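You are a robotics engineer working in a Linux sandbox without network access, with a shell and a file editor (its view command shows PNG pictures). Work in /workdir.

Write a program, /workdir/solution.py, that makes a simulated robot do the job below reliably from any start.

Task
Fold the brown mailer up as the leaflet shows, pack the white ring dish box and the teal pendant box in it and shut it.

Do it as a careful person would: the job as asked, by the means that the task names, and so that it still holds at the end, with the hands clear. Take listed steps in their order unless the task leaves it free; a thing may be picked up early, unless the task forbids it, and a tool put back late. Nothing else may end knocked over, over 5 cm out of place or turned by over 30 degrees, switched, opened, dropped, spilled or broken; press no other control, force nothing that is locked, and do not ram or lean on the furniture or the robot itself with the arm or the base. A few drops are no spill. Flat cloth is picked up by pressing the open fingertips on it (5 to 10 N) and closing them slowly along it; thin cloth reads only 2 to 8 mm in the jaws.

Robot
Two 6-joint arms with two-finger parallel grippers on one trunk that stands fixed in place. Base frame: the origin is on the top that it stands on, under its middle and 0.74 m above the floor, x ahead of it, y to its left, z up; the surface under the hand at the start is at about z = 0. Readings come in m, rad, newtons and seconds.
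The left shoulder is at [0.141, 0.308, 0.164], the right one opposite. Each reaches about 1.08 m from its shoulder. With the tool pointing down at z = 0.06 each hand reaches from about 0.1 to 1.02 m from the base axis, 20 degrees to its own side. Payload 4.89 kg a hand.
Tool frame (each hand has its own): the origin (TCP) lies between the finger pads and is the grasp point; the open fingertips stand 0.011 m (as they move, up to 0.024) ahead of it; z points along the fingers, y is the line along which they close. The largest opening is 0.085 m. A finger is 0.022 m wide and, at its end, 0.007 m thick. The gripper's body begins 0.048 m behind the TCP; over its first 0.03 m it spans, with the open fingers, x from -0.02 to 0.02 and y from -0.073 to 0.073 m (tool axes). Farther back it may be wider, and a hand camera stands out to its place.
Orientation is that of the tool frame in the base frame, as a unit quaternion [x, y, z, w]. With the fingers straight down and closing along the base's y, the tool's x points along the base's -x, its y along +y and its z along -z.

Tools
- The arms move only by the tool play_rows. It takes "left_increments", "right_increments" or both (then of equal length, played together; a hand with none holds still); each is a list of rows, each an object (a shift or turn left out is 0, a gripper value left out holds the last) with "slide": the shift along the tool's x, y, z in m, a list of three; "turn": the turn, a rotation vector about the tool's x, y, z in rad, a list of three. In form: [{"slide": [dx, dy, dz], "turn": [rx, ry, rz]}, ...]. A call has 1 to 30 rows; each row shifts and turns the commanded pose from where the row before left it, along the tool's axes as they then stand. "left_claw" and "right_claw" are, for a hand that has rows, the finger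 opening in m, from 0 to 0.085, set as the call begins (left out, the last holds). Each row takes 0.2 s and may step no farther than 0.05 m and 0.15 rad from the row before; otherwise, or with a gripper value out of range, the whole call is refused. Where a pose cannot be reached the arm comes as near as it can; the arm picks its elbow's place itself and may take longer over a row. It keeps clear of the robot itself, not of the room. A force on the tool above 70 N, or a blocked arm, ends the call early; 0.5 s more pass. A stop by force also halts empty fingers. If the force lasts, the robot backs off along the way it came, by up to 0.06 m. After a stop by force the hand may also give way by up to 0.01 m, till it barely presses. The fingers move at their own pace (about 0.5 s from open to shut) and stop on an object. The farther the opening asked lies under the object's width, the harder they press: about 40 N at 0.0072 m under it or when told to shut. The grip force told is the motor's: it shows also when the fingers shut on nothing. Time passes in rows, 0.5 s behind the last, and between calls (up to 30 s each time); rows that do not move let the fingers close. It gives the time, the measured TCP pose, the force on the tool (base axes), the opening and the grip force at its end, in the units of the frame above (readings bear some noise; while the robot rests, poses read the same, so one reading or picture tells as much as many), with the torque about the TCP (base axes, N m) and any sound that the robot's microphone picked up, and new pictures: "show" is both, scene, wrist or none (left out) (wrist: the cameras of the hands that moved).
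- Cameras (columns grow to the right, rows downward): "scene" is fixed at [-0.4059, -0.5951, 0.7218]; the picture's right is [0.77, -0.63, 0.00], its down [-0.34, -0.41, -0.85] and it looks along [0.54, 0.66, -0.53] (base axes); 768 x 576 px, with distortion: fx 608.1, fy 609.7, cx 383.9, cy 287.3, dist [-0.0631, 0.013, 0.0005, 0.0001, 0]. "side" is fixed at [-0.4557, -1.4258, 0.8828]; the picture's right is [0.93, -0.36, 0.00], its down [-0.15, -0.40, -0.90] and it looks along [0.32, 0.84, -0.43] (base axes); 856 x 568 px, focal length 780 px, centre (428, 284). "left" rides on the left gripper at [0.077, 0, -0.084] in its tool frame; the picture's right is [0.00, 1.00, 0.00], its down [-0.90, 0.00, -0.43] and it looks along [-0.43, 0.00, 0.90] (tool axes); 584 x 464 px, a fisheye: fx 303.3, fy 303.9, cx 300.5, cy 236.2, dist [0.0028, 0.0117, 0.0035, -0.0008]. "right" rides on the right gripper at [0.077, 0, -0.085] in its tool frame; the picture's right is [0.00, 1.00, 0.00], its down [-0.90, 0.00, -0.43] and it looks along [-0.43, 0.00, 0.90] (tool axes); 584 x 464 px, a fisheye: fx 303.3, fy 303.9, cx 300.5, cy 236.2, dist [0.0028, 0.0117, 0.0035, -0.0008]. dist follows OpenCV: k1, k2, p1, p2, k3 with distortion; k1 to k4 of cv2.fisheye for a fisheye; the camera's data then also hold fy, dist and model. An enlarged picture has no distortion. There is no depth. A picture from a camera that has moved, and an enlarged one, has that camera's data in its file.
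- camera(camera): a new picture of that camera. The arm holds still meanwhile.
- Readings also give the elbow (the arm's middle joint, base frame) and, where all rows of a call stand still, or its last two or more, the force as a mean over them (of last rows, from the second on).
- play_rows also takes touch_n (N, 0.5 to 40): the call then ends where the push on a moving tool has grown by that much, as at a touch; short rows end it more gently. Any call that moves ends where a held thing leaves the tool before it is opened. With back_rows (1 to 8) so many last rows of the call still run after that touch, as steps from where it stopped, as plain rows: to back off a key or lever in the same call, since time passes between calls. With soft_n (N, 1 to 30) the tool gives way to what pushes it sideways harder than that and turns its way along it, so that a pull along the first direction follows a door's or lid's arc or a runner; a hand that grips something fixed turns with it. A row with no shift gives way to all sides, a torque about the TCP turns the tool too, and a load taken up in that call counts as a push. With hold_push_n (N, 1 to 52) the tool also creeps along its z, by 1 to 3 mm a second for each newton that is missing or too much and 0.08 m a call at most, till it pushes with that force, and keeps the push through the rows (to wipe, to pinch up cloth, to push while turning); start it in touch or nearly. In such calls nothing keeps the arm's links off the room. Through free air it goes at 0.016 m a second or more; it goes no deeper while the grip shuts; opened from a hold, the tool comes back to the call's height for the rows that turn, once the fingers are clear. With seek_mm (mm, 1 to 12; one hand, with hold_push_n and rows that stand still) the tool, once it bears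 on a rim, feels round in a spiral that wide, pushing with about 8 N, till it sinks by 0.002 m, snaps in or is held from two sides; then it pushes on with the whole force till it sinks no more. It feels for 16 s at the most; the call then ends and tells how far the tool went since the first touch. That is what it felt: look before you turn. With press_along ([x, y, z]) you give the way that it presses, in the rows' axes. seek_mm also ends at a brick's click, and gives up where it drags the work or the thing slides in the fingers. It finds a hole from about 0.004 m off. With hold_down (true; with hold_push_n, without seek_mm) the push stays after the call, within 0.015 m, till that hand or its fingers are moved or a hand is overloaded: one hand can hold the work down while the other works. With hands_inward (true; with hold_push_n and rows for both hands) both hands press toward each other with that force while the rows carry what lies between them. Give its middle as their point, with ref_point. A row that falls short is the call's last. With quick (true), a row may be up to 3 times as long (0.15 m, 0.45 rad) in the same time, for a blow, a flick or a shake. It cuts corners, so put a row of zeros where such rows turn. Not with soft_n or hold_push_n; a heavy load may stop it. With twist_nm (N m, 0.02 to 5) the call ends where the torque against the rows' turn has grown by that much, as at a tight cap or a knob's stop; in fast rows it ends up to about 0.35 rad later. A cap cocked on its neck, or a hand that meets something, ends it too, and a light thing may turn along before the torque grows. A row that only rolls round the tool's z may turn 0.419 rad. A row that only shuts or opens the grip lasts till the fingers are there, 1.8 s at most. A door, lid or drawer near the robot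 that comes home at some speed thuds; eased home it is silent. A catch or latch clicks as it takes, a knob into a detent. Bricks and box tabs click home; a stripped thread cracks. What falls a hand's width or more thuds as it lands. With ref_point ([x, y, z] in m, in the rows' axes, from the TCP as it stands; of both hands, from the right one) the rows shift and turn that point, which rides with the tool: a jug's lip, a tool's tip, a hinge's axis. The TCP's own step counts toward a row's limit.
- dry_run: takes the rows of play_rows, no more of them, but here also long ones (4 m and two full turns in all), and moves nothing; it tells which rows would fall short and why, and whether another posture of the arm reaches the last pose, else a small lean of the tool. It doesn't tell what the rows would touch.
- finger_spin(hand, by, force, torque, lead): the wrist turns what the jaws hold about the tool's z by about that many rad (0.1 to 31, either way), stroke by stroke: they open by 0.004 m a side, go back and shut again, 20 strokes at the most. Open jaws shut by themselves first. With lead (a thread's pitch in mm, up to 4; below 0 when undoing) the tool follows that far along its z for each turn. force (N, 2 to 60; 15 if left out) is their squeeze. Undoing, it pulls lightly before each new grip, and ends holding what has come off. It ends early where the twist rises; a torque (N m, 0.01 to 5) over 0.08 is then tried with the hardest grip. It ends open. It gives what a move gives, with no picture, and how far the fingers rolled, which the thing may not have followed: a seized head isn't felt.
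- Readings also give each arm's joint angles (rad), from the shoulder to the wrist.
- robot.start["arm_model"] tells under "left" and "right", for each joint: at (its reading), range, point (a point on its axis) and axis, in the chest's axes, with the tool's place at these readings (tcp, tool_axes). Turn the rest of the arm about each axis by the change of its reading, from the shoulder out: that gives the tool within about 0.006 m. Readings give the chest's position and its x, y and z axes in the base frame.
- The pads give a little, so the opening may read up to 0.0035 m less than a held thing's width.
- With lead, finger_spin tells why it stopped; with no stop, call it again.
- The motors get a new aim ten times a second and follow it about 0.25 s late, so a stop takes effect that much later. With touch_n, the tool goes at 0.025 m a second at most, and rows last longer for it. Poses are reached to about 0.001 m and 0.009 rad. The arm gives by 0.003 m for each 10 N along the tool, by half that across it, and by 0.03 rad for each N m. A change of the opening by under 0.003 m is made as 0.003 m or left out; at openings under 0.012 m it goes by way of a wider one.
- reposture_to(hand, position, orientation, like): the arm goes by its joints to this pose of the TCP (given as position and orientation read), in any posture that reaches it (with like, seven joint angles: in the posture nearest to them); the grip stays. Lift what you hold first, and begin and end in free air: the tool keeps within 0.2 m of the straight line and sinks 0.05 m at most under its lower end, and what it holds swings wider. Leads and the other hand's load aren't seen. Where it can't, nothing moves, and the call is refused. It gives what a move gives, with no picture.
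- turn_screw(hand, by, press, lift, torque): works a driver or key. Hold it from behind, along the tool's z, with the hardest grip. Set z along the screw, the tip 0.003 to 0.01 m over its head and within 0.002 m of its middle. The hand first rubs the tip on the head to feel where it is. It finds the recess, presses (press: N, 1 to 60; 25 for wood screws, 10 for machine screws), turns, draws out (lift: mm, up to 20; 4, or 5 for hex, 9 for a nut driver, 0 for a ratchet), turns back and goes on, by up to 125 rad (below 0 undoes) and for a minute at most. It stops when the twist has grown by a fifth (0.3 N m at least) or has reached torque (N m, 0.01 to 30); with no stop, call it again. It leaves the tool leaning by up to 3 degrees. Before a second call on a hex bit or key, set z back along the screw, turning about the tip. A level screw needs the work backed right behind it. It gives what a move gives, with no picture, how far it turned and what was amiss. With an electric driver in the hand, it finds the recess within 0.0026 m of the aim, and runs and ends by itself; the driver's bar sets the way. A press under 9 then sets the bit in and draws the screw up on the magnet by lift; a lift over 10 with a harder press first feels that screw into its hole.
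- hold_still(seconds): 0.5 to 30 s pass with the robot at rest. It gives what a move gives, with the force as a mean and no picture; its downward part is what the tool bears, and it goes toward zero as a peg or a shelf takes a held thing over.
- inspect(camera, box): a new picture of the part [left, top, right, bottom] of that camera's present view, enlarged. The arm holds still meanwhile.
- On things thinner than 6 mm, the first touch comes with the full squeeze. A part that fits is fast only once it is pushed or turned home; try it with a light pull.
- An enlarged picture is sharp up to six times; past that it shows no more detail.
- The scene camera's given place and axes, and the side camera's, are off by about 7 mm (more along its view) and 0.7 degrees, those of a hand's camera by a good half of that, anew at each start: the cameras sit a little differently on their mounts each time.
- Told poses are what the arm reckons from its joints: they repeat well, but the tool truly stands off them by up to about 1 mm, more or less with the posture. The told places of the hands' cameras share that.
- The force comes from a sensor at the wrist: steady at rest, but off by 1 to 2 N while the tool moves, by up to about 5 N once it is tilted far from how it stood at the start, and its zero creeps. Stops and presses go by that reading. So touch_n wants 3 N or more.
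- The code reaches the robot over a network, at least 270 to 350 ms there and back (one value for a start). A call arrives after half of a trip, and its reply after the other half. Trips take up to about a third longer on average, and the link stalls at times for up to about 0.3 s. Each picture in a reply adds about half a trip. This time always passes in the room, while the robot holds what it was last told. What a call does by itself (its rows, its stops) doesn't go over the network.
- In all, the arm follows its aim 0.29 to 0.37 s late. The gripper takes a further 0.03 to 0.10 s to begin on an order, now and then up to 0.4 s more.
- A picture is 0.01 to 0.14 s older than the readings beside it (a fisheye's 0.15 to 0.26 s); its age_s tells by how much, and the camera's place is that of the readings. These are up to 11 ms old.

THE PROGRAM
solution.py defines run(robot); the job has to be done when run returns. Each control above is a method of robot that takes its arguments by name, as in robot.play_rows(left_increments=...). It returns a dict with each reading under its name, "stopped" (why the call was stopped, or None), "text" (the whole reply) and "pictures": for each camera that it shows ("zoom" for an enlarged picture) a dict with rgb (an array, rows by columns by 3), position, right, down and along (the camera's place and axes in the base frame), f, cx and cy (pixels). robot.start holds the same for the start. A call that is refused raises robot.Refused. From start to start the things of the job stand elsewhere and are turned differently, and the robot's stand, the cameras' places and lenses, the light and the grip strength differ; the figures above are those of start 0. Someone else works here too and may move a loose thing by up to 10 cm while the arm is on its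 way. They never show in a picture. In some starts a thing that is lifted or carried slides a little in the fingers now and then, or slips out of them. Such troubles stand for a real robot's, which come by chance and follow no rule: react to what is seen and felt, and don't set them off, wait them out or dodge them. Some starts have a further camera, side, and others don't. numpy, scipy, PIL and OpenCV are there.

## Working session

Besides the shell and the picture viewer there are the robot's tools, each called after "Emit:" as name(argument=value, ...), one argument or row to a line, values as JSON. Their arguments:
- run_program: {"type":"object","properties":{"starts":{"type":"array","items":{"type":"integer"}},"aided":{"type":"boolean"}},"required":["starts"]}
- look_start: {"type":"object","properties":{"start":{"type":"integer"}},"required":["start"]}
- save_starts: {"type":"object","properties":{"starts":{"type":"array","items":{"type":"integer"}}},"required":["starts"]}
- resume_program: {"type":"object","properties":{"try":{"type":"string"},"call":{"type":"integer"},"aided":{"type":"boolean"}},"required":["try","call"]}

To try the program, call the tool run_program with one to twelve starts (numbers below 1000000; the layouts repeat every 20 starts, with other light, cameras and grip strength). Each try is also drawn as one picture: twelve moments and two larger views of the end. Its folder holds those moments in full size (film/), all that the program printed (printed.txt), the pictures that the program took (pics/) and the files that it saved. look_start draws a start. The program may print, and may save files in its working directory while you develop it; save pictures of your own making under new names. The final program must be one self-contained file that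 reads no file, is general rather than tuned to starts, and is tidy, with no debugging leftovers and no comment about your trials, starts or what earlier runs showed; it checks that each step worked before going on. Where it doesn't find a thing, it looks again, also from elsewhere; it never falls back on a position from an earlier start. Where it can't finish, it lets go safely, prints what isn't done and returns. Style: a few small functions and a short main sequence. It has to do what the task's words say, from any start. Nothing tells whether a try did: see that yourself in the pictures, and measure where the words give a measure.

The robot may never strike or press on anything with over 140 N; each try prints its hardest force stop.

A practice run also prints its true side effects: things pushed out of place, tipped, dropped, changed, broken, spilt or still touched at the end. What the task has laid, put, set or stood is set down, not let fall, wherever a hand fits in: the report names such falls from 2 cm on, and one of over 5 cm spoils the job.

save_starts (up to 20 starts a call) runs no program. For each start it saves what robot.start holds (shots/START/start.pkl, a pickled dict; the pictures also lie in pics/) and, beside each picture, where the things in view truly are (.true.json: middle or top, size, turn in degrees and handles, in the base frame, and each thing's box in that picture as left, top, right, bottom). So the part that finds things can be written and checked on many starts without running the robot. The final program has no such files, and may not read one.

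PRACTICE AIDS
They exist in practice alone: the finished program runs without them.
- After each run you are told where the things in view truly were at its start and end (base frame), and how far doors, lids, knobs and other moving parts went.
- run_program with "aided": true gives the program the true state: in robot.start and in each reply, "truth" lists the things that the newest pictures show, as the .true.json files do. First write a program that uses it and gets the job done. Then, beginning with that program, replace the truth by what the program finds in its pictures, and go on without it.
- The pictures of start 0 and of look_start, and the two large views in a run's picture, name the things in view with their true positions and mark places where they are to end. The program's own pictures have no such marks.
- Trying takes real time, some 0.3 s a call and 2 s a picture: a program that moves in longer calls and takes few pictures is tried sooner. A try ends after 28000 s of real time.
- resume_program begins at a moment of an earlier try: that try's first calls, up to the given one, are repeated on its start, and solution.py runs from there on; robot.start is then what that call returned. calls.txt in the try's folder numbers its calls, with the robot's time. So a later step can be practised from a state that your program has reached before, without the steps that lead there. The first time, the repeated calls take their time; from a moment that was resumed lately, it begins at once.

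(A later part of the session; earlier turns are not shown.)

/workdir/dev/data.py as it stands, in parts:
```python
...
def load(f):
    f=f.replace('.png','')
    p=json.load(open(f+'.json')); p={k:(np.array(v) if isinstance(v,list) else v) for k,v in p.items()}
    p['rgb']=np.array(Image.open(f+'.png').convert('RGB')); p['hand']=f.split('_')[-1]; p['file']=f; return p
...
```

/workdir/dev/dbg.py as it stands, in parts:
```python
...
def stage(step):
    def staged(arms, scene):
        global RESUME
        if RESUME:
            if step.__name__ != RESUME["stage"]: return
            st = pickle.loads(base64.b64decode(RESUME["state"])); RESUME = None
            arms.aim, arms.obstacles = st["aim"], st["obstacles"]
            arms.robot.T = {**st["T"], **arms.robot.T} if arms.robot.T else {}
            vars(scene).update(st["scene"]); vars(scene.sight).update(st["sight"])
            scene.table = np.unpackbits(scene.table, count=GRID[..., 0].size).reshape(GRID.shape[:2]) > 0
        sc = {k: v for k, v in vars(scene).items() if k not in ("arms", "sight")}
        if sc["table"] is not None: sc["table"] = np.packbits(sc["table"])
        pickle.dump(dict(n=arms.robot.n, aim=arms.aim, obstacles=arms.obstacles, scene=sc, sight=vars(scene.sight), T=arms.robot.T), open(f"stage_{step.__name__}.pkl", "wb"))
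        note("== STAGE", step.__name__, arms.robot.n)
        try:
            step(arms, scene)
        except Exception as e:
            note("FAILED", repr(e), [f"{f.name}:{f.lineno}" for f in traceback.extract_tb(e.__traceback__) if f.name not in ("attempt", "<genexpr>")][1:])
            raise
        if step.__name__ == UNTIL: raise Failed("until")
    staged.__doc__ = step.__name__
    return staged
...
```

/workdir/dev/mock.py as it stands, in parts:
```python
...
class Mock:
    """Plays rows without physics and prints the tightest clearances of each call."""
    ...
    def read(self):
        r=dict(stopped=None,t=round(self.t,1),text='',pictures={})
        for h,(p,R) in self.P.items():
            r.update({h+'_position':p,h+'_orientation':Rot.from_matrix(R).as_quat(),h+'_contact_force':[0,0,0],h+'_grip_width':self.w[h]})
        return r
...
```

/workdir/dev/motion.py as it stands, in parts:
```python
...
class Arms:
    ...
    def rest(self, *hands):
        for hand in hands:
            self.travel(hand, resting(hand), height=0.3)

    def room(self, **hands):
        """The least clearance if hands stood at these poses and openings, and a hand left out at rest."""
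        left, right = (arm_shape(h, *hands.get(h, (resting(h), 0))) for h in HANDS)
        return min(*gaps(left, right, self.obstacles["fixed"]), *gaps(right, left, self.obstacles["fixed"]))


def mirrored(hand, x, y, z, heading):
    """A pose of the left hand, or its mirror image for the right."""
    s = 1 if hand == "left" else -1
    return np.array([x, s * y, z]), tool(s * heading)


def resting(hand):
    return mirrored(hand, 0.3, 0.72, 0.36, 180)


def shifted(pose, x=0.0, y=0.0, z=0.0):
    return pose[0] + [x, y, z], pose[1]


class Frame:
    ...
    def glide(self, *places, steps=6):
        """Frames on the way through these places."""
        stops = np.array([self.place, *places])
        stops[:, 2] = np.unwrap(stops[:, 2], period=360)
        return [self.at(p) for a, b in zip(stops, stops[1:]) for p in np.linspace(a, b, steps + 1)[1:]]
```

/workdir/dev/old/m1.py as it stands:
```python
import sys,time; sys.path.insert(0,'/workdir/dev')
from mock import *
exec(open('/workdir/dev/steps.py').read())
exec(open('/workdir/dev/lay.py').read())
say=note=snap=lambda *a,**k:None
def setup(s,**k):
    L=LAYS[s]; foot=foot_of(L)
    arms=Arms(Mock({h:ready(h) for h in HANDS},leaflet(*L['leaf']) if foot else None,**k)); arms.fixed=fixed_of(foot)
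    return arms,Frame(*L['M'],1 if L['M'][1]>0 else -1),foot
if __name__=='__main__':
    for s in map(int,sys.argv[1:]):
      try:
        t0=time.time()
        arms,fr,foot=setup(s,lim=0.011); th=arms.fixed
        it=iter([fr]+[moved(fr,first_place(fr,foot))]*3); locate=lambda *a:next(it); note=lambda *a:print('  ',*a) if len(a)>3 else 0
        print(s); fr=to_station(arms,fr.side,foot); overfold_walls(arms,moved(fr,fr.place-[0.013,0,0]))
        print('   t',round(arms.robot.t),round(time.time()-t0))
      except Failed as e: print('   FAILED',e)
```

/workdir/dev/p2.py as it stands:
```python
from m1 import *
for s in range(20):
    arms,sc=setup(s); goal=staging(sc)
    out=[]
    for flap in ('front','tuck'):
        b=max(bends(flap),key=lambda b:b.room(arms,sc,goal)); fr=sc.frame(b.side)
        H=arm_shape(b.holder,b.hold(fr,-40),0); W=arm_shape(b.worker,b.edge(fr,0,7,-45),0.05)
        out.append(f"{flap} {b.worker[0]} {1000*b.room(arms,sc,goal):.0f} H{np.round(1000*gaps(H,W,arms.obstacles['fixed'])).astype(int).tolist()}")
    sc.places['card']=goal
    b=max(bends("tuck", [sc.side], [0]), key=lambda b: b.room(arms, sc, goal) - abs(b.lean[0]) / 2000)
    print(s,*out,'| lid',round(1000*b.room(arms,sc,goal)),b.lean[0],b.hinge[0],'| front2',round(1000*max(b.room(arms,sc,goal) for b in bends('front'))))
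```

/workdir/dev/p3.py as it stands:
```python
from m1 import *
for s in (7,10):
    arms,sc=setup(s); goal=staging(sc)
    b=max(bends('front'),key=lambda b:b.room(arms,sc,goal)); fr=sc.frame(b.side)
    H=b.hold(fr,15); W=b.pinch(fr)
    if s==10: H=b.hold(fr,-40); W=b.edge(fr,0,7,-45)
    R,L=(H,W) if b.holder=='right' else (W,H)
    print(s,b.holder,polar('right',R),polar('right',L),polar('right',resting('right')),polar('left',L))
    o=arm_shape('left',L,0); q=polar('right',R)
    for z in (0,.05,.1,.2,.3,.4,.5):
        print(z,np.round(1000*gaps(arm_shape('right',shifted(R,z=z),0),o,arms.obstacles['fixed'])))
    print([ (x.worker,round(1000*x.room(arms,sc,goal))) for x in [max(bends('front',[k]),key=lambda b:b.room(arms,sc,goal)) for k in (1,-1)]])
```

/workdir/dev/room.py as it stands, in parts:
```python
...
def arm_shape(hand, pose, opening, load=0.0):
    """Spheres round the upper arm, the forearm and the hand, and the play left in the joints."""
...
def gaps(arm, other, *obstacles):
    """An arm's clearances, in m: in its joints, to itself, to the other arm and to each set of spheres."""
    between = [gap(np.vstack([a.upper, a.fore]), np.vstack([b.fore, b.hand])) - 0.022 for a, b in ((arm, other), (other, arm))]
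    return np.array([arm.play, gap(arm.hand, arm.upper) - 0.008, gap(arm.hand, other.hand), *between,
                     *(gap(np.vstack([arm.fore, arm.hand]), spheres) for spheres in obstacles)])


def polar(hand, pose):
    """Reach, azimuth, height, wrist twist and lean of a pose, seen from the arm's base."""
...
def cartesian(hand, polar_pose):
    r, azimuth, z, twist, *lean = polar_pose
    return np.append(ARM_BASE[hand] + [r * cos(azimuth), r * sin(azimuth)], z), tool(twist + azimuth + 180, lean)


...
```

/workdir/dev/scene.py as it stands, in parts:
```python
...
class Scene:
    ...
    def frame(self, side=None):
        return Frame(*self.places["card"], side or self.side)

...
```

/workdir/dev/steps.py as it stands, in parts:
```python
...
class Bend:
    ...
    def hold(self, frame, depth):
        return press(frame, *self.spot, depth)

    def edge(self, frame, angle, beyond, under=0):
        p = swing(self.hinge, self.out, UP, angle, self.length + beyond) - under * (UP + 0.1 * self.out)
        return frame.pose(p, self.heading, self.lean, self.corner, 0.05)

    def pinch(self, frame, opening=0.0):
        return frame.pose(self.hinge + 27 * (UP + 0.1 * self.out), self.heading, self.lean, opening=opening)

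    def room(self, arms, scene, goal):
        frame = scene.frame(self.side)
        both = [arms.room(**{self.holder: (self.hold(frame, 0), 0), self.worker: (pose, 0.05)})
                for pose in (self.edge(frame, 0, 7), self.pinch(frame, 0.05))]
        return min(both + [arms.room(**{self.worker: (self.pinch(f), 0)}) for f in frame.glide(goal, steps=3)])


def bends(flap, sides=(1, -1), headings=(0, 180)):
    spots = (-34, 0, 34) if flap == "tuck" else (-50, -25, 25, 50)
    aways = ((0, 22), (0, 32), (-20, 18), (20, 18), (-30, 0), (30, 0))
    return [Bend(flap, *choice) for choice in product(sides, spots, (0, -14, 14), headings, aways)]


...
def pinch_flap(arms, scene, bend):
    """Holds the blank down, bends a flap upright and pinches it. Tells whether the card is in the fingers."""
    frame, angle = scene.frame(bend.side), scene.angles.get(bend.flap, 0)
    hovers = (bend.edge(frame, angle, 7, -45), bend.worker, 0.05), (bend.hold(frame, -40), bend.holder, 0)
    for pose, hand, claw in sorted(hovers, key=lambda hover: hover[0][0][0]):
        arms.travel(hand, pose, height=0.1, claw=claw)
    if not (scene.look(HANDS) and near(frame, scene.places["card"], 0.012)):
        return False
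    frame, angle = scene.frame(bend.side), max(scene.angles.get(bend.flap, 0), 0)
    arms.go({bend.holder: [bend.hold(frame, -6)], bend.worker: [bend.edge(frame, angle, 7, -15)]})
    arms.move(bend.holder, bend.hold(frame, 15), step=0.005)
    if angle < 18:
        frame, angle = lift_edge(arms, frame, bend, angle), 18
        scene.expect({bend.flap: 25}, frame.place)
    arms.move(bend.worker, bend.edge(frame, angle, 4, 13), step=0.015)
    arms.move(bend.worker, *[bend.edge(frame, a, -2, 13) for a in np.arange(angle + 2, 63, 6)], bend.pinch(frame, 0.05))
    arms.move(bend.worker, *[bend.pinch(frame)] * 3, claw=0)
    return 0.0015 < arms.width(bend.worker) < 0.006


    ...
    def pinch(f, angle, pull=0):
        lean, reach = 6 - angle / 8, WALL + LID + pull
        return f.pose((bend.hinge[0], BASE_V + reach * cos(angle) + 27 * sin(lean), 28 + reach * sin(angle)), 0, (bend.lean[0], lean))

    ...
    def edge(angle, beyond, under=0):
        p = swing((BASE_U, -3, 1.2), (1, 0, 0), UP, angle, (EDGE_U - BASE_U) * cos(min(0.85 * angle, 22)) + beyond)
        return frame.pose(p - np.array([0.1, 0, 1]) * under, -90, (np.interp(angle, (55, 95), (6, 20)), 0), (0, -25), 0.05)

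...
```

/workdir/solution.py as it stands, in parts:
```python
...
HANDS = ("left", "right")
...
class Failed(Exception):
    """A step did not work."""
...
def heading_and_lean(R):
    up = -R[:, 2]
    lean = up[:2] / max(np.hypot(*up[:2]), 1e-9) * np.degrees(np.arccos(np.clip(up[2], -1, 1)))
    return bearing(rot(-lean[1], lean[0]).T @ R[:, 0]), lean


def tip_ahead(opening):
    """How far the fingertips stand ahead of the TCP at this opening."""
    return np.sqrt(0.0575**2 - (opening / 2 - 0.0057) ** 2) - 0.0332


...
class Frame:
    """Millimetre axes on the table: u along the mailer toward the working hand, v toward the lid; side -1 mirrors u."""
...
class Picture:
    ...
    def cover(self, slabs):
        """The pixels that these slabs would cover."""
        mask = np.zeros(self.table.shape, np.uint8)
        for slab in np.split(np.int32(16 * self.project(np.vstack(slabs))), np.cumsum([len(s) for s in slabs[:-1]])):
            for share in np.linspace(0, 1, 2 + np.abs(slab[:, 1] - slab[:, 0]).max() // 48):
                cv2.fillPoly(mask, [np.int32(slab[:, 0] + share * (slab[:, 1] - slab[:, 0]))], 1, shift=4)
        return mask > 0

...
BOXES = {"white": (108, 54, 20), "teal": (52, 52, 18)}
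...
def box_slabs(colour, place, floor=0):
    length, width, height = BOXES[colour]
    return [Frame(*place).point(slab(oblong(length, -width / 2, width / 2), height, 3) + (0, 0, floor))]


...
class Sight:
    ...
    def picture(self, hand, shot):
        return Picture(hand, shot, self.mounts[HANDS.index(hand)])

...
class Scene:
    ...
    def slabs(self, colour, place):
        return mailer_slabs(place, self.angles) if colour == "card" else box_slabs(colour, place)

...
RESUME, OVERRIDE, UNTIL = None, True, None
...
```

```bash
cd /workdir/dev && export OMP_NUM_THREADS=1 && cat >> p3.py <<'E'
    a,bq=polar('right',resting('right')),polar('right',shifted(R,z=0.1))
    for q in np.linspace(a,bq,9): print(np.round(q,2),np.round(1000*gaps(arm_shape('right',cartesian('right',q),0.05),o,arms.obstacles['fixed'])))
    if s==7:
      for x in sorted(bends('front',[1]),key=lambda b:-b.room(arms,sc,goal))[:12:3]:
        f=sc.frame(1)
        print(x.hinge,x.heading,x.lean,x.spot,[np.round(1000*gaps(arm_shape('right',x.edge(f,0,7),.05),arm_shape('left',x.hold(f,0),0),arms.obstacles['fixed']))],[round(1000*arms.room(right=(x.pinch(g),0))) for g in f.glide(goal,steps=3)])
E
python3 p3.py | grep -v "^0"
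```

```text
7 right [  0.29   83.135   0.014 -83.135 -32.      0.   ] [ 0.322 63.338  0.052 26.662  6.    -0.   ] [  0.384 -51.34    0.36   51.34   -0.     -0.   ] [  0.571 -75.32    0.052 165.32    6.     -0.   ]
[('right', 14), ('left', 31)]
[  0.38 -51.34   0.36  51.34  -0.     0.  ] [194. 288. 485.  41. 184. 238.]
[  0.37 -34.53   0.33  34.53  -4.     0.  ] [169. 263. 411.   8. 181. 199.]
[  0.36 -17.72   0.3   17.72  -8.     0.  ] [139. 238. 324. -14. 196. 135.]
[  0.35  -0.91   0.27   0.91 -12.     0.  ] [109. 188. 231. -11. 211. 108.]
[  0.34  15.9    0.24 -15.9  -16.     0.  ] [ 84. 148. 134.  23. 115. 164.]
[  0.33  32.71   0.21 -32.71 -20.     0.  ] [ 70. 123.  39.  52.  25. 156.]
[  0.31  49.52   0.18 -49.52 -24.     0.  ] [ 71. 120. -49.   8. -50. 158.]
[  0.3   66.33   0.14 -66.33 -28.     0.  ] [ 71. 141. -21.  53. -13. 119.]
[  0.29  83.14   0.11 -83.14 -32.     0.  ] [ 74. 141.  35.  72.  68.  59.]
[ 25.  -52.4   1.2] 180 (-14, -6) (25, 39.6, 90, (30, 0)) [array([ 57., 158.,  55.,  76., 127., 159.])] [21, 14, 29]
[-50.  -52.4   1.2] 180 (0, -6) (-50, 39.6, 90, (30, 0)) [array([ 49., 121.,  48.,  19.,  77., 206.])] [31, 24, 38]
[ 25.  -52.4   1.2] 180 (14, -6) (25, 39.6, 90, (30, 0)) [array([153., 196.,  42.,  59.,  63., 147.])] [147, 150, 128]
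[ 50.  -52.4   1.2] 180 (14, -6) (50, 39.6, 90, (30, 0)) [array([174., 215.,  42.,  62.,  66., 134.])] [150, 175, 145]
10 left [ 0.425 51.438  0.068 73.562  4.915  3.441] [  0.288  61.474   0.07  -26.474 -26.216   6.059] [  0.384 -51.34    0.36   51.34   -0.     -0.   ] [  0.603 -76.8     0.07  111.8   -26.216   6.059]
[('right', 30), ('left', 29)]
[  0.38 -51.34   0.36  51.34   0.     0.  ] [194. 288. 511.  61. 185. 238.]
[  0.39 -38.49   0.34  54.12   0.61   0.43] [192. 285. 465.  26. 176. 234.]
[  0.39 -25.65   0.31  56.9    1.23   0.86] [188. 280. 415.  -1. 177. 212.]
[  0.4  -12.8    0.29  59.67   1.84   1.29] [184. 276. 361. -18. 185. 199.]
[ 0.4   0.05  0.26 62.45  2.46  1.72] [180. 273. 305. -44. 197. 197.]
[ 0.41 12.9   0.24 65.23  3.07  2.15] [174. 271. 246. -50. 211. 204.]
[ 0.42 25.74  0.22 68.01  3.69  2.58] [169. 271. 189. -31. 214. 214.]
[ 0.42 38.59  0.19 70.78  4.3   3.01] [163. 271. 138.  -1. 127. 226.]
[ 0.43 51.44  0.17 73.56  4.91  3.44] [156. 271.  78.  32.  31. 236.]
```

```bash
cd /workdir && python3 - <<'E'
s=open('dev/steps.py').read()
s=s.replace('''    hovers = (bend.edge(frame, angle, 7, -45), bend.worker, 0.05), (bend.hold(frame, -40), bend.holder, 0)
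    for pose, hand, claw in sorted(hovers, key=lambda hover: hover[0][0][0]):
''','''    hovers = (bend.holder, bend.hold(frame, -40), 0), (bend.worker, bend.edge(frame, angle, 7, -45), 0.05)
    for hand, pose, claw in hovers[::bend.side * scene.side]:
''')
s=s.replace('''        both = [arms.room(**{self.holder: (self.hold(frame, 0), 0), self.worker: (pose, 0.05)})
                for pose in (self.edge(frame, 0, 7), self.pinch(frame, 0.05))]
''','''        holding, leaving = self.hold(frame, 0), mirrored(self.holder, 0.45, 0.48, 0.36, 180)
        both = [arms.room(**{self.holder: (hold, 0), self.worker: (work, 0.05)})
                for hold, work in product((holding, leaving), (self.edge(frame, 0, 7), self.pinch(frame, 0.05)))]
''')
open('dev/steps.py','w').write(s)
E
cd dev; export OMP_NUM_THREADS=1; (python3 m1.py -3 7 13 5 0 1 10 2 4 6 9 > ../tmp/m_a.txt & python3 m1.py -3 8 14 15 19 3 12 11 16 17 18 > ../tmp/m_b.txt; wait); cat ../tmp/m_[ab].txt | grep -v "park \|fold_ear.*elbow [2-7] " | tr '\n' ' '; echo; python3 p2.py | sed 's/H\[[^]]*\]//g'; cd ..; ./mk -o
```

```text
7   t=11 park_box:96>pick_up:69 | l pole 4 follower/plate@1/2    t 186 calls 71 cpu 18 13    t 196 calls 71 cpu 23 5    t 215 calls 82 cpu 30 0    t 181 calls 71 cpu 23 1    t 220 calls 83 cpu 29 10    FAILED there is no clear way for the left hand ['bring_blank:273', 'attempt:5', '<genexpr>:5', 'drag_blank:217', 'rest:133', 'travel:127', 'route:113']    t 79 calls 35 cpu 13 2    t 157 calls 58 cpu 19 4    t 174 calls 69 cpu 23 6    t 182 calls 69 cpu 19 9    t 169 calls 68 cpu 16 8    t 181 calls 70 cpu 22 14    t 193 calls 70 cpu 28 15    t 137 calls 50 cpu 21 19    t 215 calls 80 cpu 28 3    t 173 calls 69 cpu 19 12    t 181 calls 70 cpu 22 11    t 171 calls 68 cpu 20 16    t 174 calls 68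 cpu 18 17    t 179 calls 70 cpu 18 18    t 170 calls 68 cpu 20 
0 front l 34  tuck l -4  | lid 10 0 34.0 | front2 37
1 front l -8  tuck r 30  | lid 17 0 -34.0 | front2 50
2 front l 19  tuck r 24  | lid 21 0 34.0 | front2 50
3 front l 19  tuck r 14  | lid 13 0 -34.0 | front2 50
4 front l 31  tuck r 30  | lid 25 0 34.0 | front2 48
5 front l 1  tuck r 7  | lid 22 0 -34.0 | front2 50
6 front l 39  tuck r 33  | lid 18 0 -34.0 | front2 50
7 front l 31  tuck r -23  | lid 51 0 -34.0 | front2 51
8 front r 35  tuck r -10  | lid 51 0 -34.0 | front2 51
9 front l 30  tuck r 40  | lid 36 0 34.0 | front2 48
10 front r 30  tuck r -48  | lid 51 0 -34.0 | front2 51
11 front l 30  tuck r 15  | lid 29 0 34.0 | front2 50
12 front l 25  tuck r 3  | lid 15 0 34.0 | front2 39
13 front r 24  tuck r -16  | lid 51 0 -34.0 | front2 51
14 front l 38  tuck l 14  | lid 29 0 34.0 | front2 39
15 front r 32  tuck l 12  | lid 16 0 -34.0 | front2 45
16 front l 28  tuck r 14  | lid 24 0 34.0 | front2 48
17 front r 40  tuck r -16  | lid 51 0 -34.0 | front2 51
18 front l 33  tuck l 28  | lid 32 0 34.0 | front2 48
19 front l 12  tuck r 40  | lid 36 0 34.0 | front2 48
```

```bash
cd /workdir && sed -i 's/self.travel(hand, resting(hand), height=0.3)/self.travel(hand, resting(hand), height=0.11)/' dev/motion.py; cd dev; export OMP_NUM_THREADS=1; (python3 m1.py -3 10 7 > ../tmp/m_a.txt & python3 m1.py -3 0 19 > ../tmp/m_b.txt; wait); cat ../tmp/m_[ab].txt | grep -v "park \|fold_ear.*elbow [2-7] " | tr '\n' ' '; cd ..; ./mk -o
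```

```text
10    t 178 calls 69 cpu 20 7   t=11 park_box:96>pick_up:69 | l pole 4 follower/plate@1/2    t 181 calls 68 cpu 19 0    t 181 calls 72 cpu 24 19    t 212 calls 80 cpu 27 
```

Emit:
run_program(
  starts=[0,5,7,10,15,19],
  aided=true,
)

```text
start 0: the program crashed; ended at 54 s after 24 calls; force stops 0; side effects: none; picture: runs/041_start0/film.png
truly, at the start (base frame, m): brown mailer middle [0.001, 0.211, 0.002], turned -82.0 degrees; white ring dish box middle [0.228, -0.122, 0.01], turned 6.0 degrees; brown mailer inside top [0.005, 0.211, 0.003], turned -82.0 degrees; teal pendant box middle [0.301, -0.309, 0.009], turned -127.0 degrees; mailer leaflet middle [0.381, 0.18, 0.133], turned -90.0 degrees; brown mailer right lid wing middle [0.179, 0.135, 0.002], turned to 0.0 degrees (shut 90.0, open 0.0)
truly, at the end (base frame, m): brown mailer middle [0.001, 0.211, 0.002], turned -82.0 degrees; white ring dish box middle [0.228, -0.122, 0.01], turned 6.0 degrees; brown mailer inside top [0.005, 0.211, 0.003], turned -82.0 degrees; teal pendant box middle [0.301, -0.309, 0.009], turned -127.0 degrees
truly, parts that move: brown mailer right lid wing turns from 90 (shut) to 0 (open) degrees: 0 at the start, 0 to 0 on the way, 0 at the end; brown mailer tuck flap turns from 90 (shut) to 0 (open) degrees: -0 at the start, -0 to -0 on the way, -0 at the end; brown mailer lid turns from 90 (shut) to 0 (open) degrees: -0 at the start, -0 to -0 on the way, -0 at the end; brown mailer right back ear turns from 90 (shut) to 0 (open) degrees: 0 at the start, 0 to 0 on the way, 0 at the end; brown mailer back wall turns from 90 (shut) to 0 (open) degrees: -0 at the start, -0 to -0 on the way, -0 at the end; brown mailer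 left lid wing turns from 90 (shut) to 0 (open) degrees: 0 at the start, 0 to 0 on the way, 0 at the end; brown mailer right outer wall turns from 90 (shut) to 0 (open) degrees: -0 at the start, -0 to -0 on the way, -0 at the end; brown mailer right wall top turns from 90 (shut) to 0 (open) degrees: 0 at the start, 0 to 0 on the way, 0 at the end
Traceback (most recent call last):
  File "solution.py", line 1311, in run
    _run(Spy(robot, RESUME["n"] if RESUME else 0))
    ~~~~^^^^^^^^^^^^^^^^^^^^^^^^^^^^^^^^^^^^^^^^^^
  File "solution.py", line 1202, in run
    to_do[0](arms, scene)
    ~~~~~~~~^^^^^^^^^^^^^
  File "solution.py", line 1298, in staged
    pickle.dump(dict(n=arms.robot.n, aim=arms.aim, obstacles=arms.obstacles, scene=sc, sight=vars(scene.sight), T=arms.robot.T), open(f"stage_{step.__name__}.pkl", "wb"))
    ~~~~~~~~~~~^^^^^^^^^^^^^^^^^^^^^^^^^^^^^^^^^^^^^^^^^^^^^^^^^^^^^^^^^^^^^^^^^^^^^^^^^^^^^^^^^^^^^^^^^^^^^^^^^^^^^^^^^^^^^^^^^^^^^^^^^^^^^^^^^^^^^^^^^^^^^^^^^^^^^^^^^^^
_pickle.PicklingError: Can't pickle <class '<run_path>.Frame'>: import of module '<run_path>' failed

start 5: the program crashed; ended at 54 s after 24 calls; force stops 0; side effects: none; picture: runs/041_start5/film.png
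truly, at the start (base frame, m): brown mailer middle [0.113, 0.191, 0.002], turned -111.0 degrees; white ring dish box middle [0.218, -0.168, 0.01], turned -153.0 degrees; brown mailer inside top [0.117, 0.19, 0.003], turned -111.0 degrees; teal pendant box middle [0.179, -0.281, 0.009], turned -60.0 degrees; mailer leaflet middle [0.508, 0.22, 0.133], turned -99.0 degrees; brown mailer left lid wing middle [0.304, 0.225, 0.002], turned to 0.0 degrees (shut 90.0, open 0.0); brown mailer tuck flap middle [0.341, 0.104, 0.002], turned to -0.0 degrees (shut 90.0, open 0.0)
truly, at the end (base frame, m): brown mailer middle [0.113, 0.191, 0.002], turned -111.0 degrees; white ring dish box middle [0.218, -0.168, 0.01], turned -153.0 degrees; brown mailer inside top [0.117, 0.19, 0.003], turned -111.0 degrees; teal pendant box middle [0.179, -0.281, 0.009], turned -60.0 degrees
truly, parts that move: brown mailer left lid wing turns from 90 (shut) to 0 (open) degrees: 0 at the start, 0 to 0 on the way, 0 at the end; brown mailer tuck flap turns from 90 (shut) to 0 (open) degrees: -0 at the start, -0 to -0 on the way, -0 at the end; brown mailer lid turns from 90 (shut) to 0 (open) degrees: -0 at the start, -0 to -0 on the way, -0 at the end; brown mailer back wall turns from 90 (shut) to 0 (open) degrees: -0 at the start, -0 to -0 on the way, -0 at the end; brown mailer right lid wing turns from 90 (shut) to 0 (open) degrees: 0 at the start, 0 to 0 on the way, 0 at the end; brown mailer left back ear turns from 90 (shut) to 0 (open) degrees: 0 at the start, 0 to 0 on the way, 0 at the end; brown mailer right back ear turns from 90 (shut) to 0 (open) degrees: 0 at the start, 0 to 0 on the way, 0 at the end; brown mailer left outer wall turns from 90 (shut) to 0 (open)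 degrees: -0 at the start, -0 to -0 on the way, -0 at the end
Traceback (most recent call last):
  File "solution.py", line 1311, in run
    _run(Spy(robot, RESUME["n"] if RESUME else 0))
    ~~~~^^^^^^^^^^^^^^^^^^^^^^^^^^^^^^^^^^^^^^^^^^
  File "solution.py", line 1202, in run
    to_do[0](arms, scene)
    ~~~~~~~~^^^^^^^^^^^^^
  File "solution.py", line 1298, in staged
    pickle.dump(dict(n=arms.robot.n, aim=arms.aim, obstacles=arms.obstacles, scene=sc, sight=vars(scene.sight), T=arms.robot.T), open(f"stage_{step.__name__}.pkl", "wb"))
    ~~~~~~~~~~~^^^^^^^^^^^^^^^^^^^^^^^^^^^^^^^^^^^^^^^^^^^^^^^^^^^^^^^^^^^^^^^^^^^^^^^^^^^^^^^^^^^^^^^^^^^^^^^^^^^^^^^^^^^^^^^^^^^^^^^^^^^^^^^^^^^^^^^^^^^^^^^^^^^^^^^^^^^
_pickle.PicklingError: Can't pickle <class '<run_path>.Frame'>: import of module '<run_path>' failed

start 7: the program crashed; ended at 52 s after 24 calls; force stops 0; side effects: none; picture: runs/041_start7/film.png
truly, at the start (base frame, m): brown mailer middle [0.147, -0.157, 0.002], turned 90.0 degrees; white ring dish box middle [0.065, 0.104, 0.012], turned -21.0 degrees; brown mailer inside top [0.143, -0.157, 0.003], turned 90.0 degrees; teal pendant box middle [0.217, 0.274, 0.009], turned 43.0 degrees; brown mailer left front ear middle [0.228, -0.265, 0.002], turned to -0.0 degrees (shut 90.0, open 0.0); brown mailer front wall middle [0.23, -0.157, 0.002], turned to -0.0 degrees (shut 90.0, open 0.0)
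truly, at the end (base frame, m): brown mailer middle [0.147, -0.157, 0.002], turned 90.0 degrees; white ring dish box middle [0.065, 0.104, 0.012], turned -21.0 degrees; brown mailer inside top [0.143, -0.157, 0.003], turned 90.0 degrees; teal pendant box middle [0.217, 0.274, 0.009], turned 43.0 degrees
truly, parts that move: brown mailer left front ear turns from 90 (shut) to 0 (open) degrees: -0 at the start, -0 to -0 on the way, -0 at the end; brown mailer front wall turns from 90 (shut) to 0 (open) degrees: -0 at the start, -0 to -0 on the way, -0 at the end; brown mailer right inner wall turns from 90 (shut) to 0 (open) degrees: 0 at the start, 0 to 0 on the way, 0 at the end; brown mailer right front ear turns from 90 (shut) to 0 (open) degrees: -0 at the start, -0 to -0 on the way, -0 at the end; brown mailer right wall top turns from 90 (shut) to 0 (open) degrees: -0 at the start, -0 to -0 on the way, -0 at the end; brown mailer right outer wall turns from 90 (shut) to 0 (open) degrees: -0 at the start, -0 to -0 on the way, -0 at the end; brown mailer right back ear turns from 90 (shut) to 0 (open) degrees: 0 at the start, 0 to 0 on the way, 0 at the end; brown mailer right lid wing turns from 90 (shut) to 0 (open) degrees: 0 at the start, 0 to 0 on the way, 0 at the end
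Traceback (most recent call last):
  File "solution.py", line 1311, in run
    _run(Spy(robot, RESUME["n"] if RESUME else 0))
    ~~~~^^^^^^^^^^^^^^^^^^^^^^^^^^^^^^^^^^^^^^^^^^
  File "solution.py", line 1202, in run
    to_do[0](arms, scene)
    ~~~~~~~~^^^^^^^^^^^^^
  File "solution.py", line 1298, in staged
    pickle.dump(dict(n=arms.robot.n, aim=arms.aim, obstacles=arms.obstacles, scene=sc, sight=vars(scene.sight), T=arms.robot.T), open(f"stage_{step.__name__}.pkl", "wb"))
    ~~~~~~~~~~~^^^^^^^^^^^^^^^^^^^^^^^^^^^^^^^^^^^^^^^^^^^^^^^^^^^^^^^^^^^^^^^^^^^^^^^^^^^^^^^^^^^^^^^^^^^^^^^^^^^^^^^^^^^^^^^^^^^^^^^^^^^^^^^^^^^^^^^^^^^^^^^^^^^^^^^^^^^
_pickle.PicklingError: Can't pickle <class '<run_path>.Frame'>: import of module '<run_path>' failed

start 10: the program crashed; ended at 52 s after 24 calls; force stops 0; side effects: none; picture: runs/041_start10/film.png
truly, at the start (base frame, m): brown mailer middle [0.255, -0.167, 0.002], turned 125.0 degrees; white ring dish box middle [0.219, 0.303, 0.01], turned -162.0 degrees; brown mailer inside top [0.252, -0.169, 0.003], turned 125.0 degrees; teal pendant box middle [0.053, 0.253, 0.009], turned -48.0 degrees; brown mailer left front ear middle [0.384, -0.209, 0.002], turned to -0.0 degrees (shut 90.0, open 0.0); brown mailer left inner wall middle [0.361, -0.321, 0.002], turned to 0.0 degrees (shut 90.0, open 0.0); brown mailer left wall top middle [0.342, -0.293, 0.002], turned to 0.0 degrees (shut 90.0, open 0.0); brown mailer left outer wall middle [0.323, -0.265, 0.002], turned to -0.0 degrees (shut 90.0, open 0.0); brown mailer front wall middle [0.324, -0.12, 0.002], turned to 0.0 degrees (shut 90.0, open 0.0)
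truly, at the end (base frame, m): brown mailer middle [0.255, -0.167, 0.002], turned 125.0 degrees; white ring dish box middle [0.219, 0.303, 0.01], turned -162.0 degrees; brown mailer inside top [0.252, -0.169, 0.003], turned 125.0 degrees; teal pendant box middle [0.053, 0.253, 0.009], turned -48.0 degrees
truly, parts that move: brown mailer left front ear turns from 90 (shut) to 0 (open) degrees: -0 at the start, -0 to -0 on the way, -0 at the end; brown mailer left inner wall turns from 90 (shut) to 0 (open) degrees: 0 at the start, 0 to 0 on the way, 0 at the end; brown mailer left wall top turns from 90 (shut) to 0 (open) degrees: 0 at the start, 0 to 0 on the way, 0 at the end; brown mailer left outer wall turns from 90 (shut) to 0 (open) degrees: -0 at the start, -0 to -0 on the way, -0 at the end; brown mailer front wall turns from 90 (shut) to 0 (open) degrees: 0 at the start, 0 to 0 on the way, 0 at the end; brown mailer right front ear turns from 90 (shut) to 0 (open) degrees: -0 at the start, -0 to -0 on the way, -0 at the end; brown mailer right inner wall turns from 90 (shut) to 0 (open) degrees: 0 at the start, 0 to 0 on the way, 0 at the end; brown mailer right wall top turns from 90 (shut) to 0 (open) degrees: 0 at the start, 0 to 0 on the way, 0 at the end
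Traceback (most recent call last):
  File "solution.py", line 1311, in run
    _run(Spy(robot, RESUME["n"] if RESUME else 0))
    ~~~~^^^^^^^^^^^^^^^^^^^^^^^^^^^^^^^^^^^^^^^^^^
  File "solution.py", line 1202, in run
    to_do[0](arms, scene)
    ~~~~~~~~^^^^^^^^^^^^^
  File "solution.py", line 1298, in staged
    pickle.dump(dict(n=arms.robot.n, aim=arms.aim, obstacles=arms.obstacles, scene=sc, sight=vars(scene.sight), T=arms.robot.T), open(f"stage_{step.__name__}.pkl", "wb"))
    ~~~~~~~~~~~^^^^^^^^^^^^^^^^^^^^^^^^^^^^^^^^^^^^^^^^^^^^^^^^^^^^^^^^^^^^^^^^^^^^^^^^^^^^^^^^^^^^^^^^^^^^^^^^^^^^^^^^^^^^^^^^^^^^^^^^^^^^^^^^^^^^^^^^^^^^^^^^^^^^^^^^^^^
_pickle.PicklingError: Can't pickle <class '<run_path>.Frame'>: import of module '<run_path>' failed

start 15: the program crashed; ended at 53 s after 24 calls; force stops 0; side effects: none; picture: runs/041_start15/film.png
truly, at the start (base frame, m): brown mailer middle [0.099, -0.203, 0.002], turned -121.0 degrees; white ring dish box middle [0.153, -0.697, 0.01], turned -24.0 degrees; brown mailer inside top [0.102, -0.205, 0.003], turned -121.0 degrees; teal pendant box middle [0.295, -0.612, 0.009], turned -174.0 degrees; mailer leaflet middle [0.454, -0.239, 0.133], turned -86.0 degrees; brown mailer left lid wing middle [0.292, -0.201, 0.002], turned to 0.0 degrees (shut 90.0, open 0.0); brown mailer left back ear middle [0.224, -0.152, 0.002], turned to 0.0 degrees (shut 90.0, open 0.0); brown mailer left inner wall middle [0.194, -0.042, 0.002], turned to 0.0 degrees (shut 90.0, open 0.0); brown mailer left wall top middle [0.177, -0.071, 0.002], turned to 0.0 degrees (shut 90.0, open 0.0); brown mailer left outer wall middle [0.159, -0.1, 0.002], turned to -0.0 degrees (shut 90.0, open 0.0); brown mailer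 tuck flap middle [0.308, -0.327, 0.002], turned to -0.0 degrees (shut 90.0, open 0.0); brown mailer lid middle [0.241, -0.287, 0.002], turned to -0.0 degrees (shut 90.0, open 0.0)
truly, at the end (base frame, m): brown mailer middle [0.099, -0.203, 0.002], turned -121.0 degrees; white ring dish box middle [0.153, -0.697, 0.01], turned -24.0 degrees; brown mailer inside top [0.102, -0.205, 0.003], turned -121.0 degrees; teal pendant box middle [0.295, -0.612, 0.009], turned -174.0 degrees
truly, parts that move: brown mailer left lid wing turns from 90 (shut) to 0 (open) degrees: 0 at the start, 0 to 0 on the way, 0 at the end; brown mailer left back ear turns from 90 (shut) to 0 (open) degrees: 0 at the start, 0 to 0 on the way, 0 at the end; brown mailer left inner wall turns from 90 (shut) to 0 (open) degrees: 0 at the start, 0 to 0 on the way, 0 at the end; brown mailer left wall top turns from 90 (shut) to 0 (open) degrees: 0 at the start, 0 to 0 on the way, 0 at the end; brown mailer left outer wall turns from 90 (shut) to 0 (open) degrees: -0 at the start, -0 to -0 on the way, -0 at the end; brown mailer tuck flap turns from 90 (shut) to 0 (open) degrees: -0 at the start, -0 to -0 on the way, -0 at the end; brown mailer lid turns from 90 (shut) to 0 (open) degrees: -0 at the start, -0 to -0 on the way, -0 at the end; brown mailer left front ear turns from 90 (shut) to 0 (open) degrees: -0 at the start, -0 to -0 on the way, -0 at the end
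Traceback (most recent call last):
  File "solution.py", line 1311, in run
    _run(Spy(robot, RESUME["n"] if RESUME else 0))
    ~~~~^^^^^^^^^^^^^^^^^^^^^^^^^^^^^^^^^^^^^^^^^^
  File "solution.py", line 1202, in run
    to_do[0](arms, scene)
    ~~~~~~~~^^^^^^^^^^^^^
  File "solution.py", line 1298, in staged
    pickle.dump(dict(n=arms.robot.n, aim=arms.aim, obstacles=arms.obstacles, scene=sc, sight=vars(scene.sight), T=arms.robot.T), open(f"stage_{step.__name__}.pkl", "wb"))
    ~~~~~~~~~~~^^^^^^^^^^^^^^^^^^^^^^^^^^^^^^^^^^^^^^^^^^^^^^^^^^^^^^^^^^^^^^^^^^^^^^^^^^^^^^^^^^^^^^^^^^^^^^^^^^^^^^^^^^^^^^^^^^^^^^^^^^^^^^^^^^^^^^^^^^^^^^^^^^^^^^^^^^^
_pickle.PicklingError: Can't pickle <class '<run_path>.Frame'>: import of module '<run_path>' failed

start 19: the program crashed; ended at 53 s after 24 calls; force stops 0; side effects: none; picture: runs/041_start19/film.png
truly, at the start (base frame, m): brown mailer middle [0.109, 0.189, 0.002], turned -107.0 degrees; white ring dish box middle [0.34, -0.127, 0.01], turned -95.0 degrees; brown mailer inside top [0.113, 0.188, 0.003], turned -107.0 degrees; teal pendant box middle [0.284, -0.259, 0.009], turned 1.0 degrees; mailer leaflet middle [0.52, 0.223, 0.133], turned -77.0 degrees; brown mailer tuck flap middle [0.342, 0.118, 0.002], turned to -0.0 degrees (shut 90.0, open 0.0); brown mailer left lid wing middle [0.296, 0.236, 0.002], turned to 0.0 degrees (shut 90.0, open 0.0); brown mailer right lid wing middle [0.239, 0.046, 0.002], turned to 0.0 degrees (shut 90.0, open 0.0)
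truly, at the end (base frame, m): brown mailer middle [0.109, 0.189, 0.002], turned -107.0 degrees; white ring dish box middle [0.34, -0.127, 0.01], turned -95.0 degrees; brown mailer inside top [0.113, 0.188, 0.003], turned -107.0 degrees; teal pendant box middle [0.284, -0.259, 0.009], turned 1.0 degrees
truly, parts that move: brown mailer tuck flap turns from 90 (shut) to 0 (open) degrees: -0 at the start, -0 to -0 on the way, -0 at the end; brown mailer left lid wing turns from 90 (shut) to 0 (open) degrees: 0 at the start, 0 to 0 on the way, 0 at the end; brown mailer right lid wing turns from 90 (shut) to 0 (open) degrees: 0 at the start, 0 to 0 on the way, 0 at the end; brown mailer lid turns from 90 (shut) to 0 (open) degrees: -0 at the start, -0 to -0 on the way, -0 at the end; brown mailer back wall turns from 90 (shut) to 0 (open) degrees: -0 at the start, -0 to -0 on the way, -0 at the end; brown mailer left back ear turns from 90 (shut) to 0 (open) degrees: 0 at the start, 0 to 0 on the way, 0 at the end; brown mailer right back ear turns from 90 (shut) to 0 (open) degrees: 0 at the start, 0 to 0 on the way, 0 at the end; brown mailer left outer wall turns from 90 (shut) to 0 (open) degrees: -0 at the start, -0 to -0 on the way, -0 at the end
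Traceback (most recent call last):
  File "solution.py", line 1311, in run
    _run(Spy(robot, RESUME["n"] if RESUME else 0))
    ~~~~^^^^^^^^^^^^^^^^^^^^^^^^^^^^^^^^^^^^^^^^^^
  File "solution.py", line 1202, in run
    to_do[0](arms, scene)
    ~~~~~~~~^^^^^^^^^^^^^
  File "solution.py", line 1298, in staged
    pickle.dump(dict(n=arms.robot.n, aim=arms.aim, obstacles=arms.obstacles, scene=sc, sight=vars(scene.sight), T=arms.robot.T), open(f"stage_{step.__name__}.pkl", "wb"))
    ~~~~~~~~~~~^^^^^^^^^^^^^^^^^^^^^^^^^^^^^^^^^^^^^^^^^^^^^^^^^^^^^^^^^^^^^^^^^^^^^^^^^^^^^^^^^^^^^^^^^^^^^^^^^^^^^^^^^^^^^^^^^^^^^^^^^^^^^^^^^^^^^^^^^^^^^^^^^^^^^^^^^^^
_pickle.PicklingError: Can't pickle <class '<run_path>.Frame'>: import of module '<run_path>' failed
```

```bash
cd /workdir && python3 - <<'E'
s=open('dev/dbg.py').read()
s=s.replace('''sc["table"] = np.packbits(sc["table"])''','''sc["table"], sc["leaflet"] = np.packbits(sc["table"]), sc["leaflet"].place''')
s=s.replace('''            scene.table = np.unpackbits''','''            scene.leaflet = Frame(*scene.leaflet)
            scene.table = np.unpackbits''')
s=s.replace('''            raise
''','''            raise Failed(repr(e)[:80])
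''').replace('staged.__doc__ = step.__name__','staged.__doc__ = step.__name__[:6]')
s=s.replace("        global RESUME\n","        global RESUME\n        arms.robot._r.scene = scene\n")
open('dev/dbg.py','w').write(s)
E
cat > dev/m2.py <<'E'
"""Smoke test of solution.py: survey pictures replayed, later pictures drawn from what the program believes."""
from data import *
import runpy, tempfile
s=int(sys.argv[1]); os.makedirs('/workdir/tmp/smoke',exist_ok=True); os.chdir('/workdir/tmp/smoke'); os.system('rm -f *')
G=runpy.run_path('/workdir/solution.py')
real=[load(f) for f in sorted(glob.glob(f'/workdir/runs/041_start{s}/pics/0*t.png')) if '000_' not in f]
class R(Mock):
    k=0; held=None
    def read(self):
        import traceback
        r=Mock.read(self); names=[f.name for f in traceback.extract_stack()]
        for h in HANDS:
            if self.w[h]==0: r[h+'_grip_width']=.009 if 'roll_side' in names else .003
            if abs(self.w[h]-.045)<.0015: r[h+'_grip_width']=self.w[h]+.008; self.held=('white' if self.w[h]>.045 else 'teal',*self.P[h])
        return r
    def camera(self,camera):
        self.k+=1; r=self.read(); sc=self.scene
        if self.k<=len(real): r['pictures']={camera:real[self.k-1]}; return r
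        if not hasattr(self,'box'): self.box={c:(sc.places[c],0) for c in BOXES}
        if self.held:
            c,p,Rm=self.held; q=p+Rm[:,2]*tip_ahead(.053); self.box[c]=((q[0],q[1],heading_and_lean(Rm)[0]),1000*q[2]-BOXES[c][2]+11); self.held=None
        p,Rm=self.P[camera]; shot={**real[0],'position':p+Rm@[.077,0,-.0845],'right':Rm[:,1],'down':Rm@[-.9026,0,-.4305],'along':Rm@[-.4305,0,.9026]}
        pic=sc.sight.picture(camera,shot); im=np.full(shot['rgb'].shape,(125,120,167),'uint8')
        im[pic.cover(sc.slabs('card',sc.places['card']))]=(170,135,95)
        for c,col in (('white',(220,220,220)),('teal',(30,120,115))): im[pic.cover(box_slabs(c,*self.box[c]))]=col
        r['pictures']={camera:{**shot,'rgb':im}}; return r
t0=time.time(); m=R({h:resting(h) for h in HANDS},None,verbose=False); G['run'](m); print('t',round(m.t),'pics',m.k,'cpu',round(time.time()-t0))
os.system('grep -A1 "FAILED" notes.txt | cut -c1-300')
E
sed -i "s#dev/dbg.py#dev/old/dbg.py#" dev/data.py; ./mk -o; grep -h FIND runs/041_start*/notes.txt | awk '{print $3,$4}' | sort | uniq -c; cd dev; OMP_NUM_THREADS=1 python3 m2.py 0
```

```text
      6 card True
      6 teal True
      6 white True
Stopped: ValueError('The truth value of an array with more than one element is ambiguous.. Not done: survey; clear_; bring_; fold_w; fold_s; fold_w; pack_b; shut_m.Traceback (most recent call last):
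  File "/workdir/dev/m2.py", line 27, in <module>
    t0=time.time(); m=R({h:resting(h) for h in HANDS},None,verbose=False); G['run'](m); print('t',round(m.t),'pics',m.k,'cpu',round(time.time()-t0))
                                                                           ~~~~~~~~^^^
  File "/workdir/solution.py", line 1313, in run
    _run(Spy(robot, RESUME["n"] if RESUME else 0))
    ~~~~^^^^^^^^^^^^^^^^^^^^^^^^^^^^^^^^^^^^^^^^^^
  File "/workdir/solution.py", line 1206, in run
    let_go(arms)
    ~~~~~~^^^^^^
  File "/workdir/solution.py", line 1191, in let_go
    arms.move(hand, (p, R), (p, R), (np.append(p[:2], max(p[2], 0.26)), R), claw=min(arms.width(hand) + 0.03, OPEN))
    ~~~~~~~~~^^^^^^^^^^^^^^^^^^^^^^^^^^^^^^^^^^^^^^^^^^^^^^^^^^^^^^^^^^^^^^^^^^^^^^^^^^^^^^^^^^^^^^^^^^^^^^^^^^^^^^^
  File "/workdir/solution.py", line 117, in move
    self.go({hand: poses}, **options, **({} if claw is None else {hand + "_claw": float(claw)}))
    ~~~~~~~^^^^^^^^^^^^^^^^^^^^^^^^^^^^^^^^^^^^^^^^^^^^^^^^^^^^^^^^^^^^^^^^^^^^^^^^^^^^^^^^^^^^^
  File "/workdir/solution.py", line 103, in go
    self.last = self.robot.play_rows(**rows, **options)
                ~~~~~~~~~~~~~~~~~~~~^^^^^^^^^^^^^^^^^^^
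  File "/workdir/solution.py", line 1251, in call
    extra = [f"{k}:{str(v)[:110]}" for k, v in r.items() if v and (k in ("stopped", "heard") or "reach" in k)]
                                                            ^
ValueError: The truth value of an array with more than one element is ambiguous. Use a.any() or a.all()
```

```bash
cd /workdir && sed -i 's/if v and (k in ("stopped", "heard") or "reach" in k)\]/if (k in ("stopped", "heard") or "reach" in k) and v]/' dev/dbg.py && sed -i 's/        arms.robot._r.scene = scene/        if hasattr(arms.robot._r, "held"): arms.robot._r.scene = scene/; s/if hasattr(arms.robot._r, "held")/if "held" in vars(type(arms.robot._r))/' dev/dbg.py && ./mk -o; cd dev; OMP_NUM_THREADS=1 python3 m2.py 0 2>&1 | tail -5 | cut -c1-300
```

```text
FAILED Failed('the lid does not stay shut') ['shut_mailer:1180']
#305 let_go:1191 t=716.5 L[0,0,0]w85.0 r[0,0,0]w3.0 
Stopped: Failed('the lid does not stay shut'). Not done: shut_m.
t 718 pics 51 cpu 83
```

```bash
cd /workdir && grep LOOK tmp/smoke/notes.txt | tail -8 | cut -c1-150
```

```text
   LOOK pack_box:1127 True [  0.215  -0.    -89.848] F:85 B:84 L:8 T:17
   LOOK pack_box:1142 True [  0.215  -0.001 -89.697] F:85 B:84 L:8 T:18
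   LOOK pack_box:1127 True [  0.215  -0.002 -89.56 ] F:84 B:84 L:8 T:18
   LOOK pack_box:1142 True [  0.216  -0.003 -89.542] F:84 B:84 L:8 T:18
   LOOK tuck_lid:1174 True [  0.216  -0.004 -89.561] F:84 B:87 L:82 T:74
   LOOK tuck_lid:1174 True [  0.216  -0.005 -89.614] F:84 B:87 L:81 T:90
   LOOK tuck_lid:1174 True [  0.216  -0.006 -89.546] F:84 B:87 L:81 T:88
   LOOK tuck_lid:1174 True [  0.217  -0.006 -89.43 ] F:83 B:87 L:82 T:90
```

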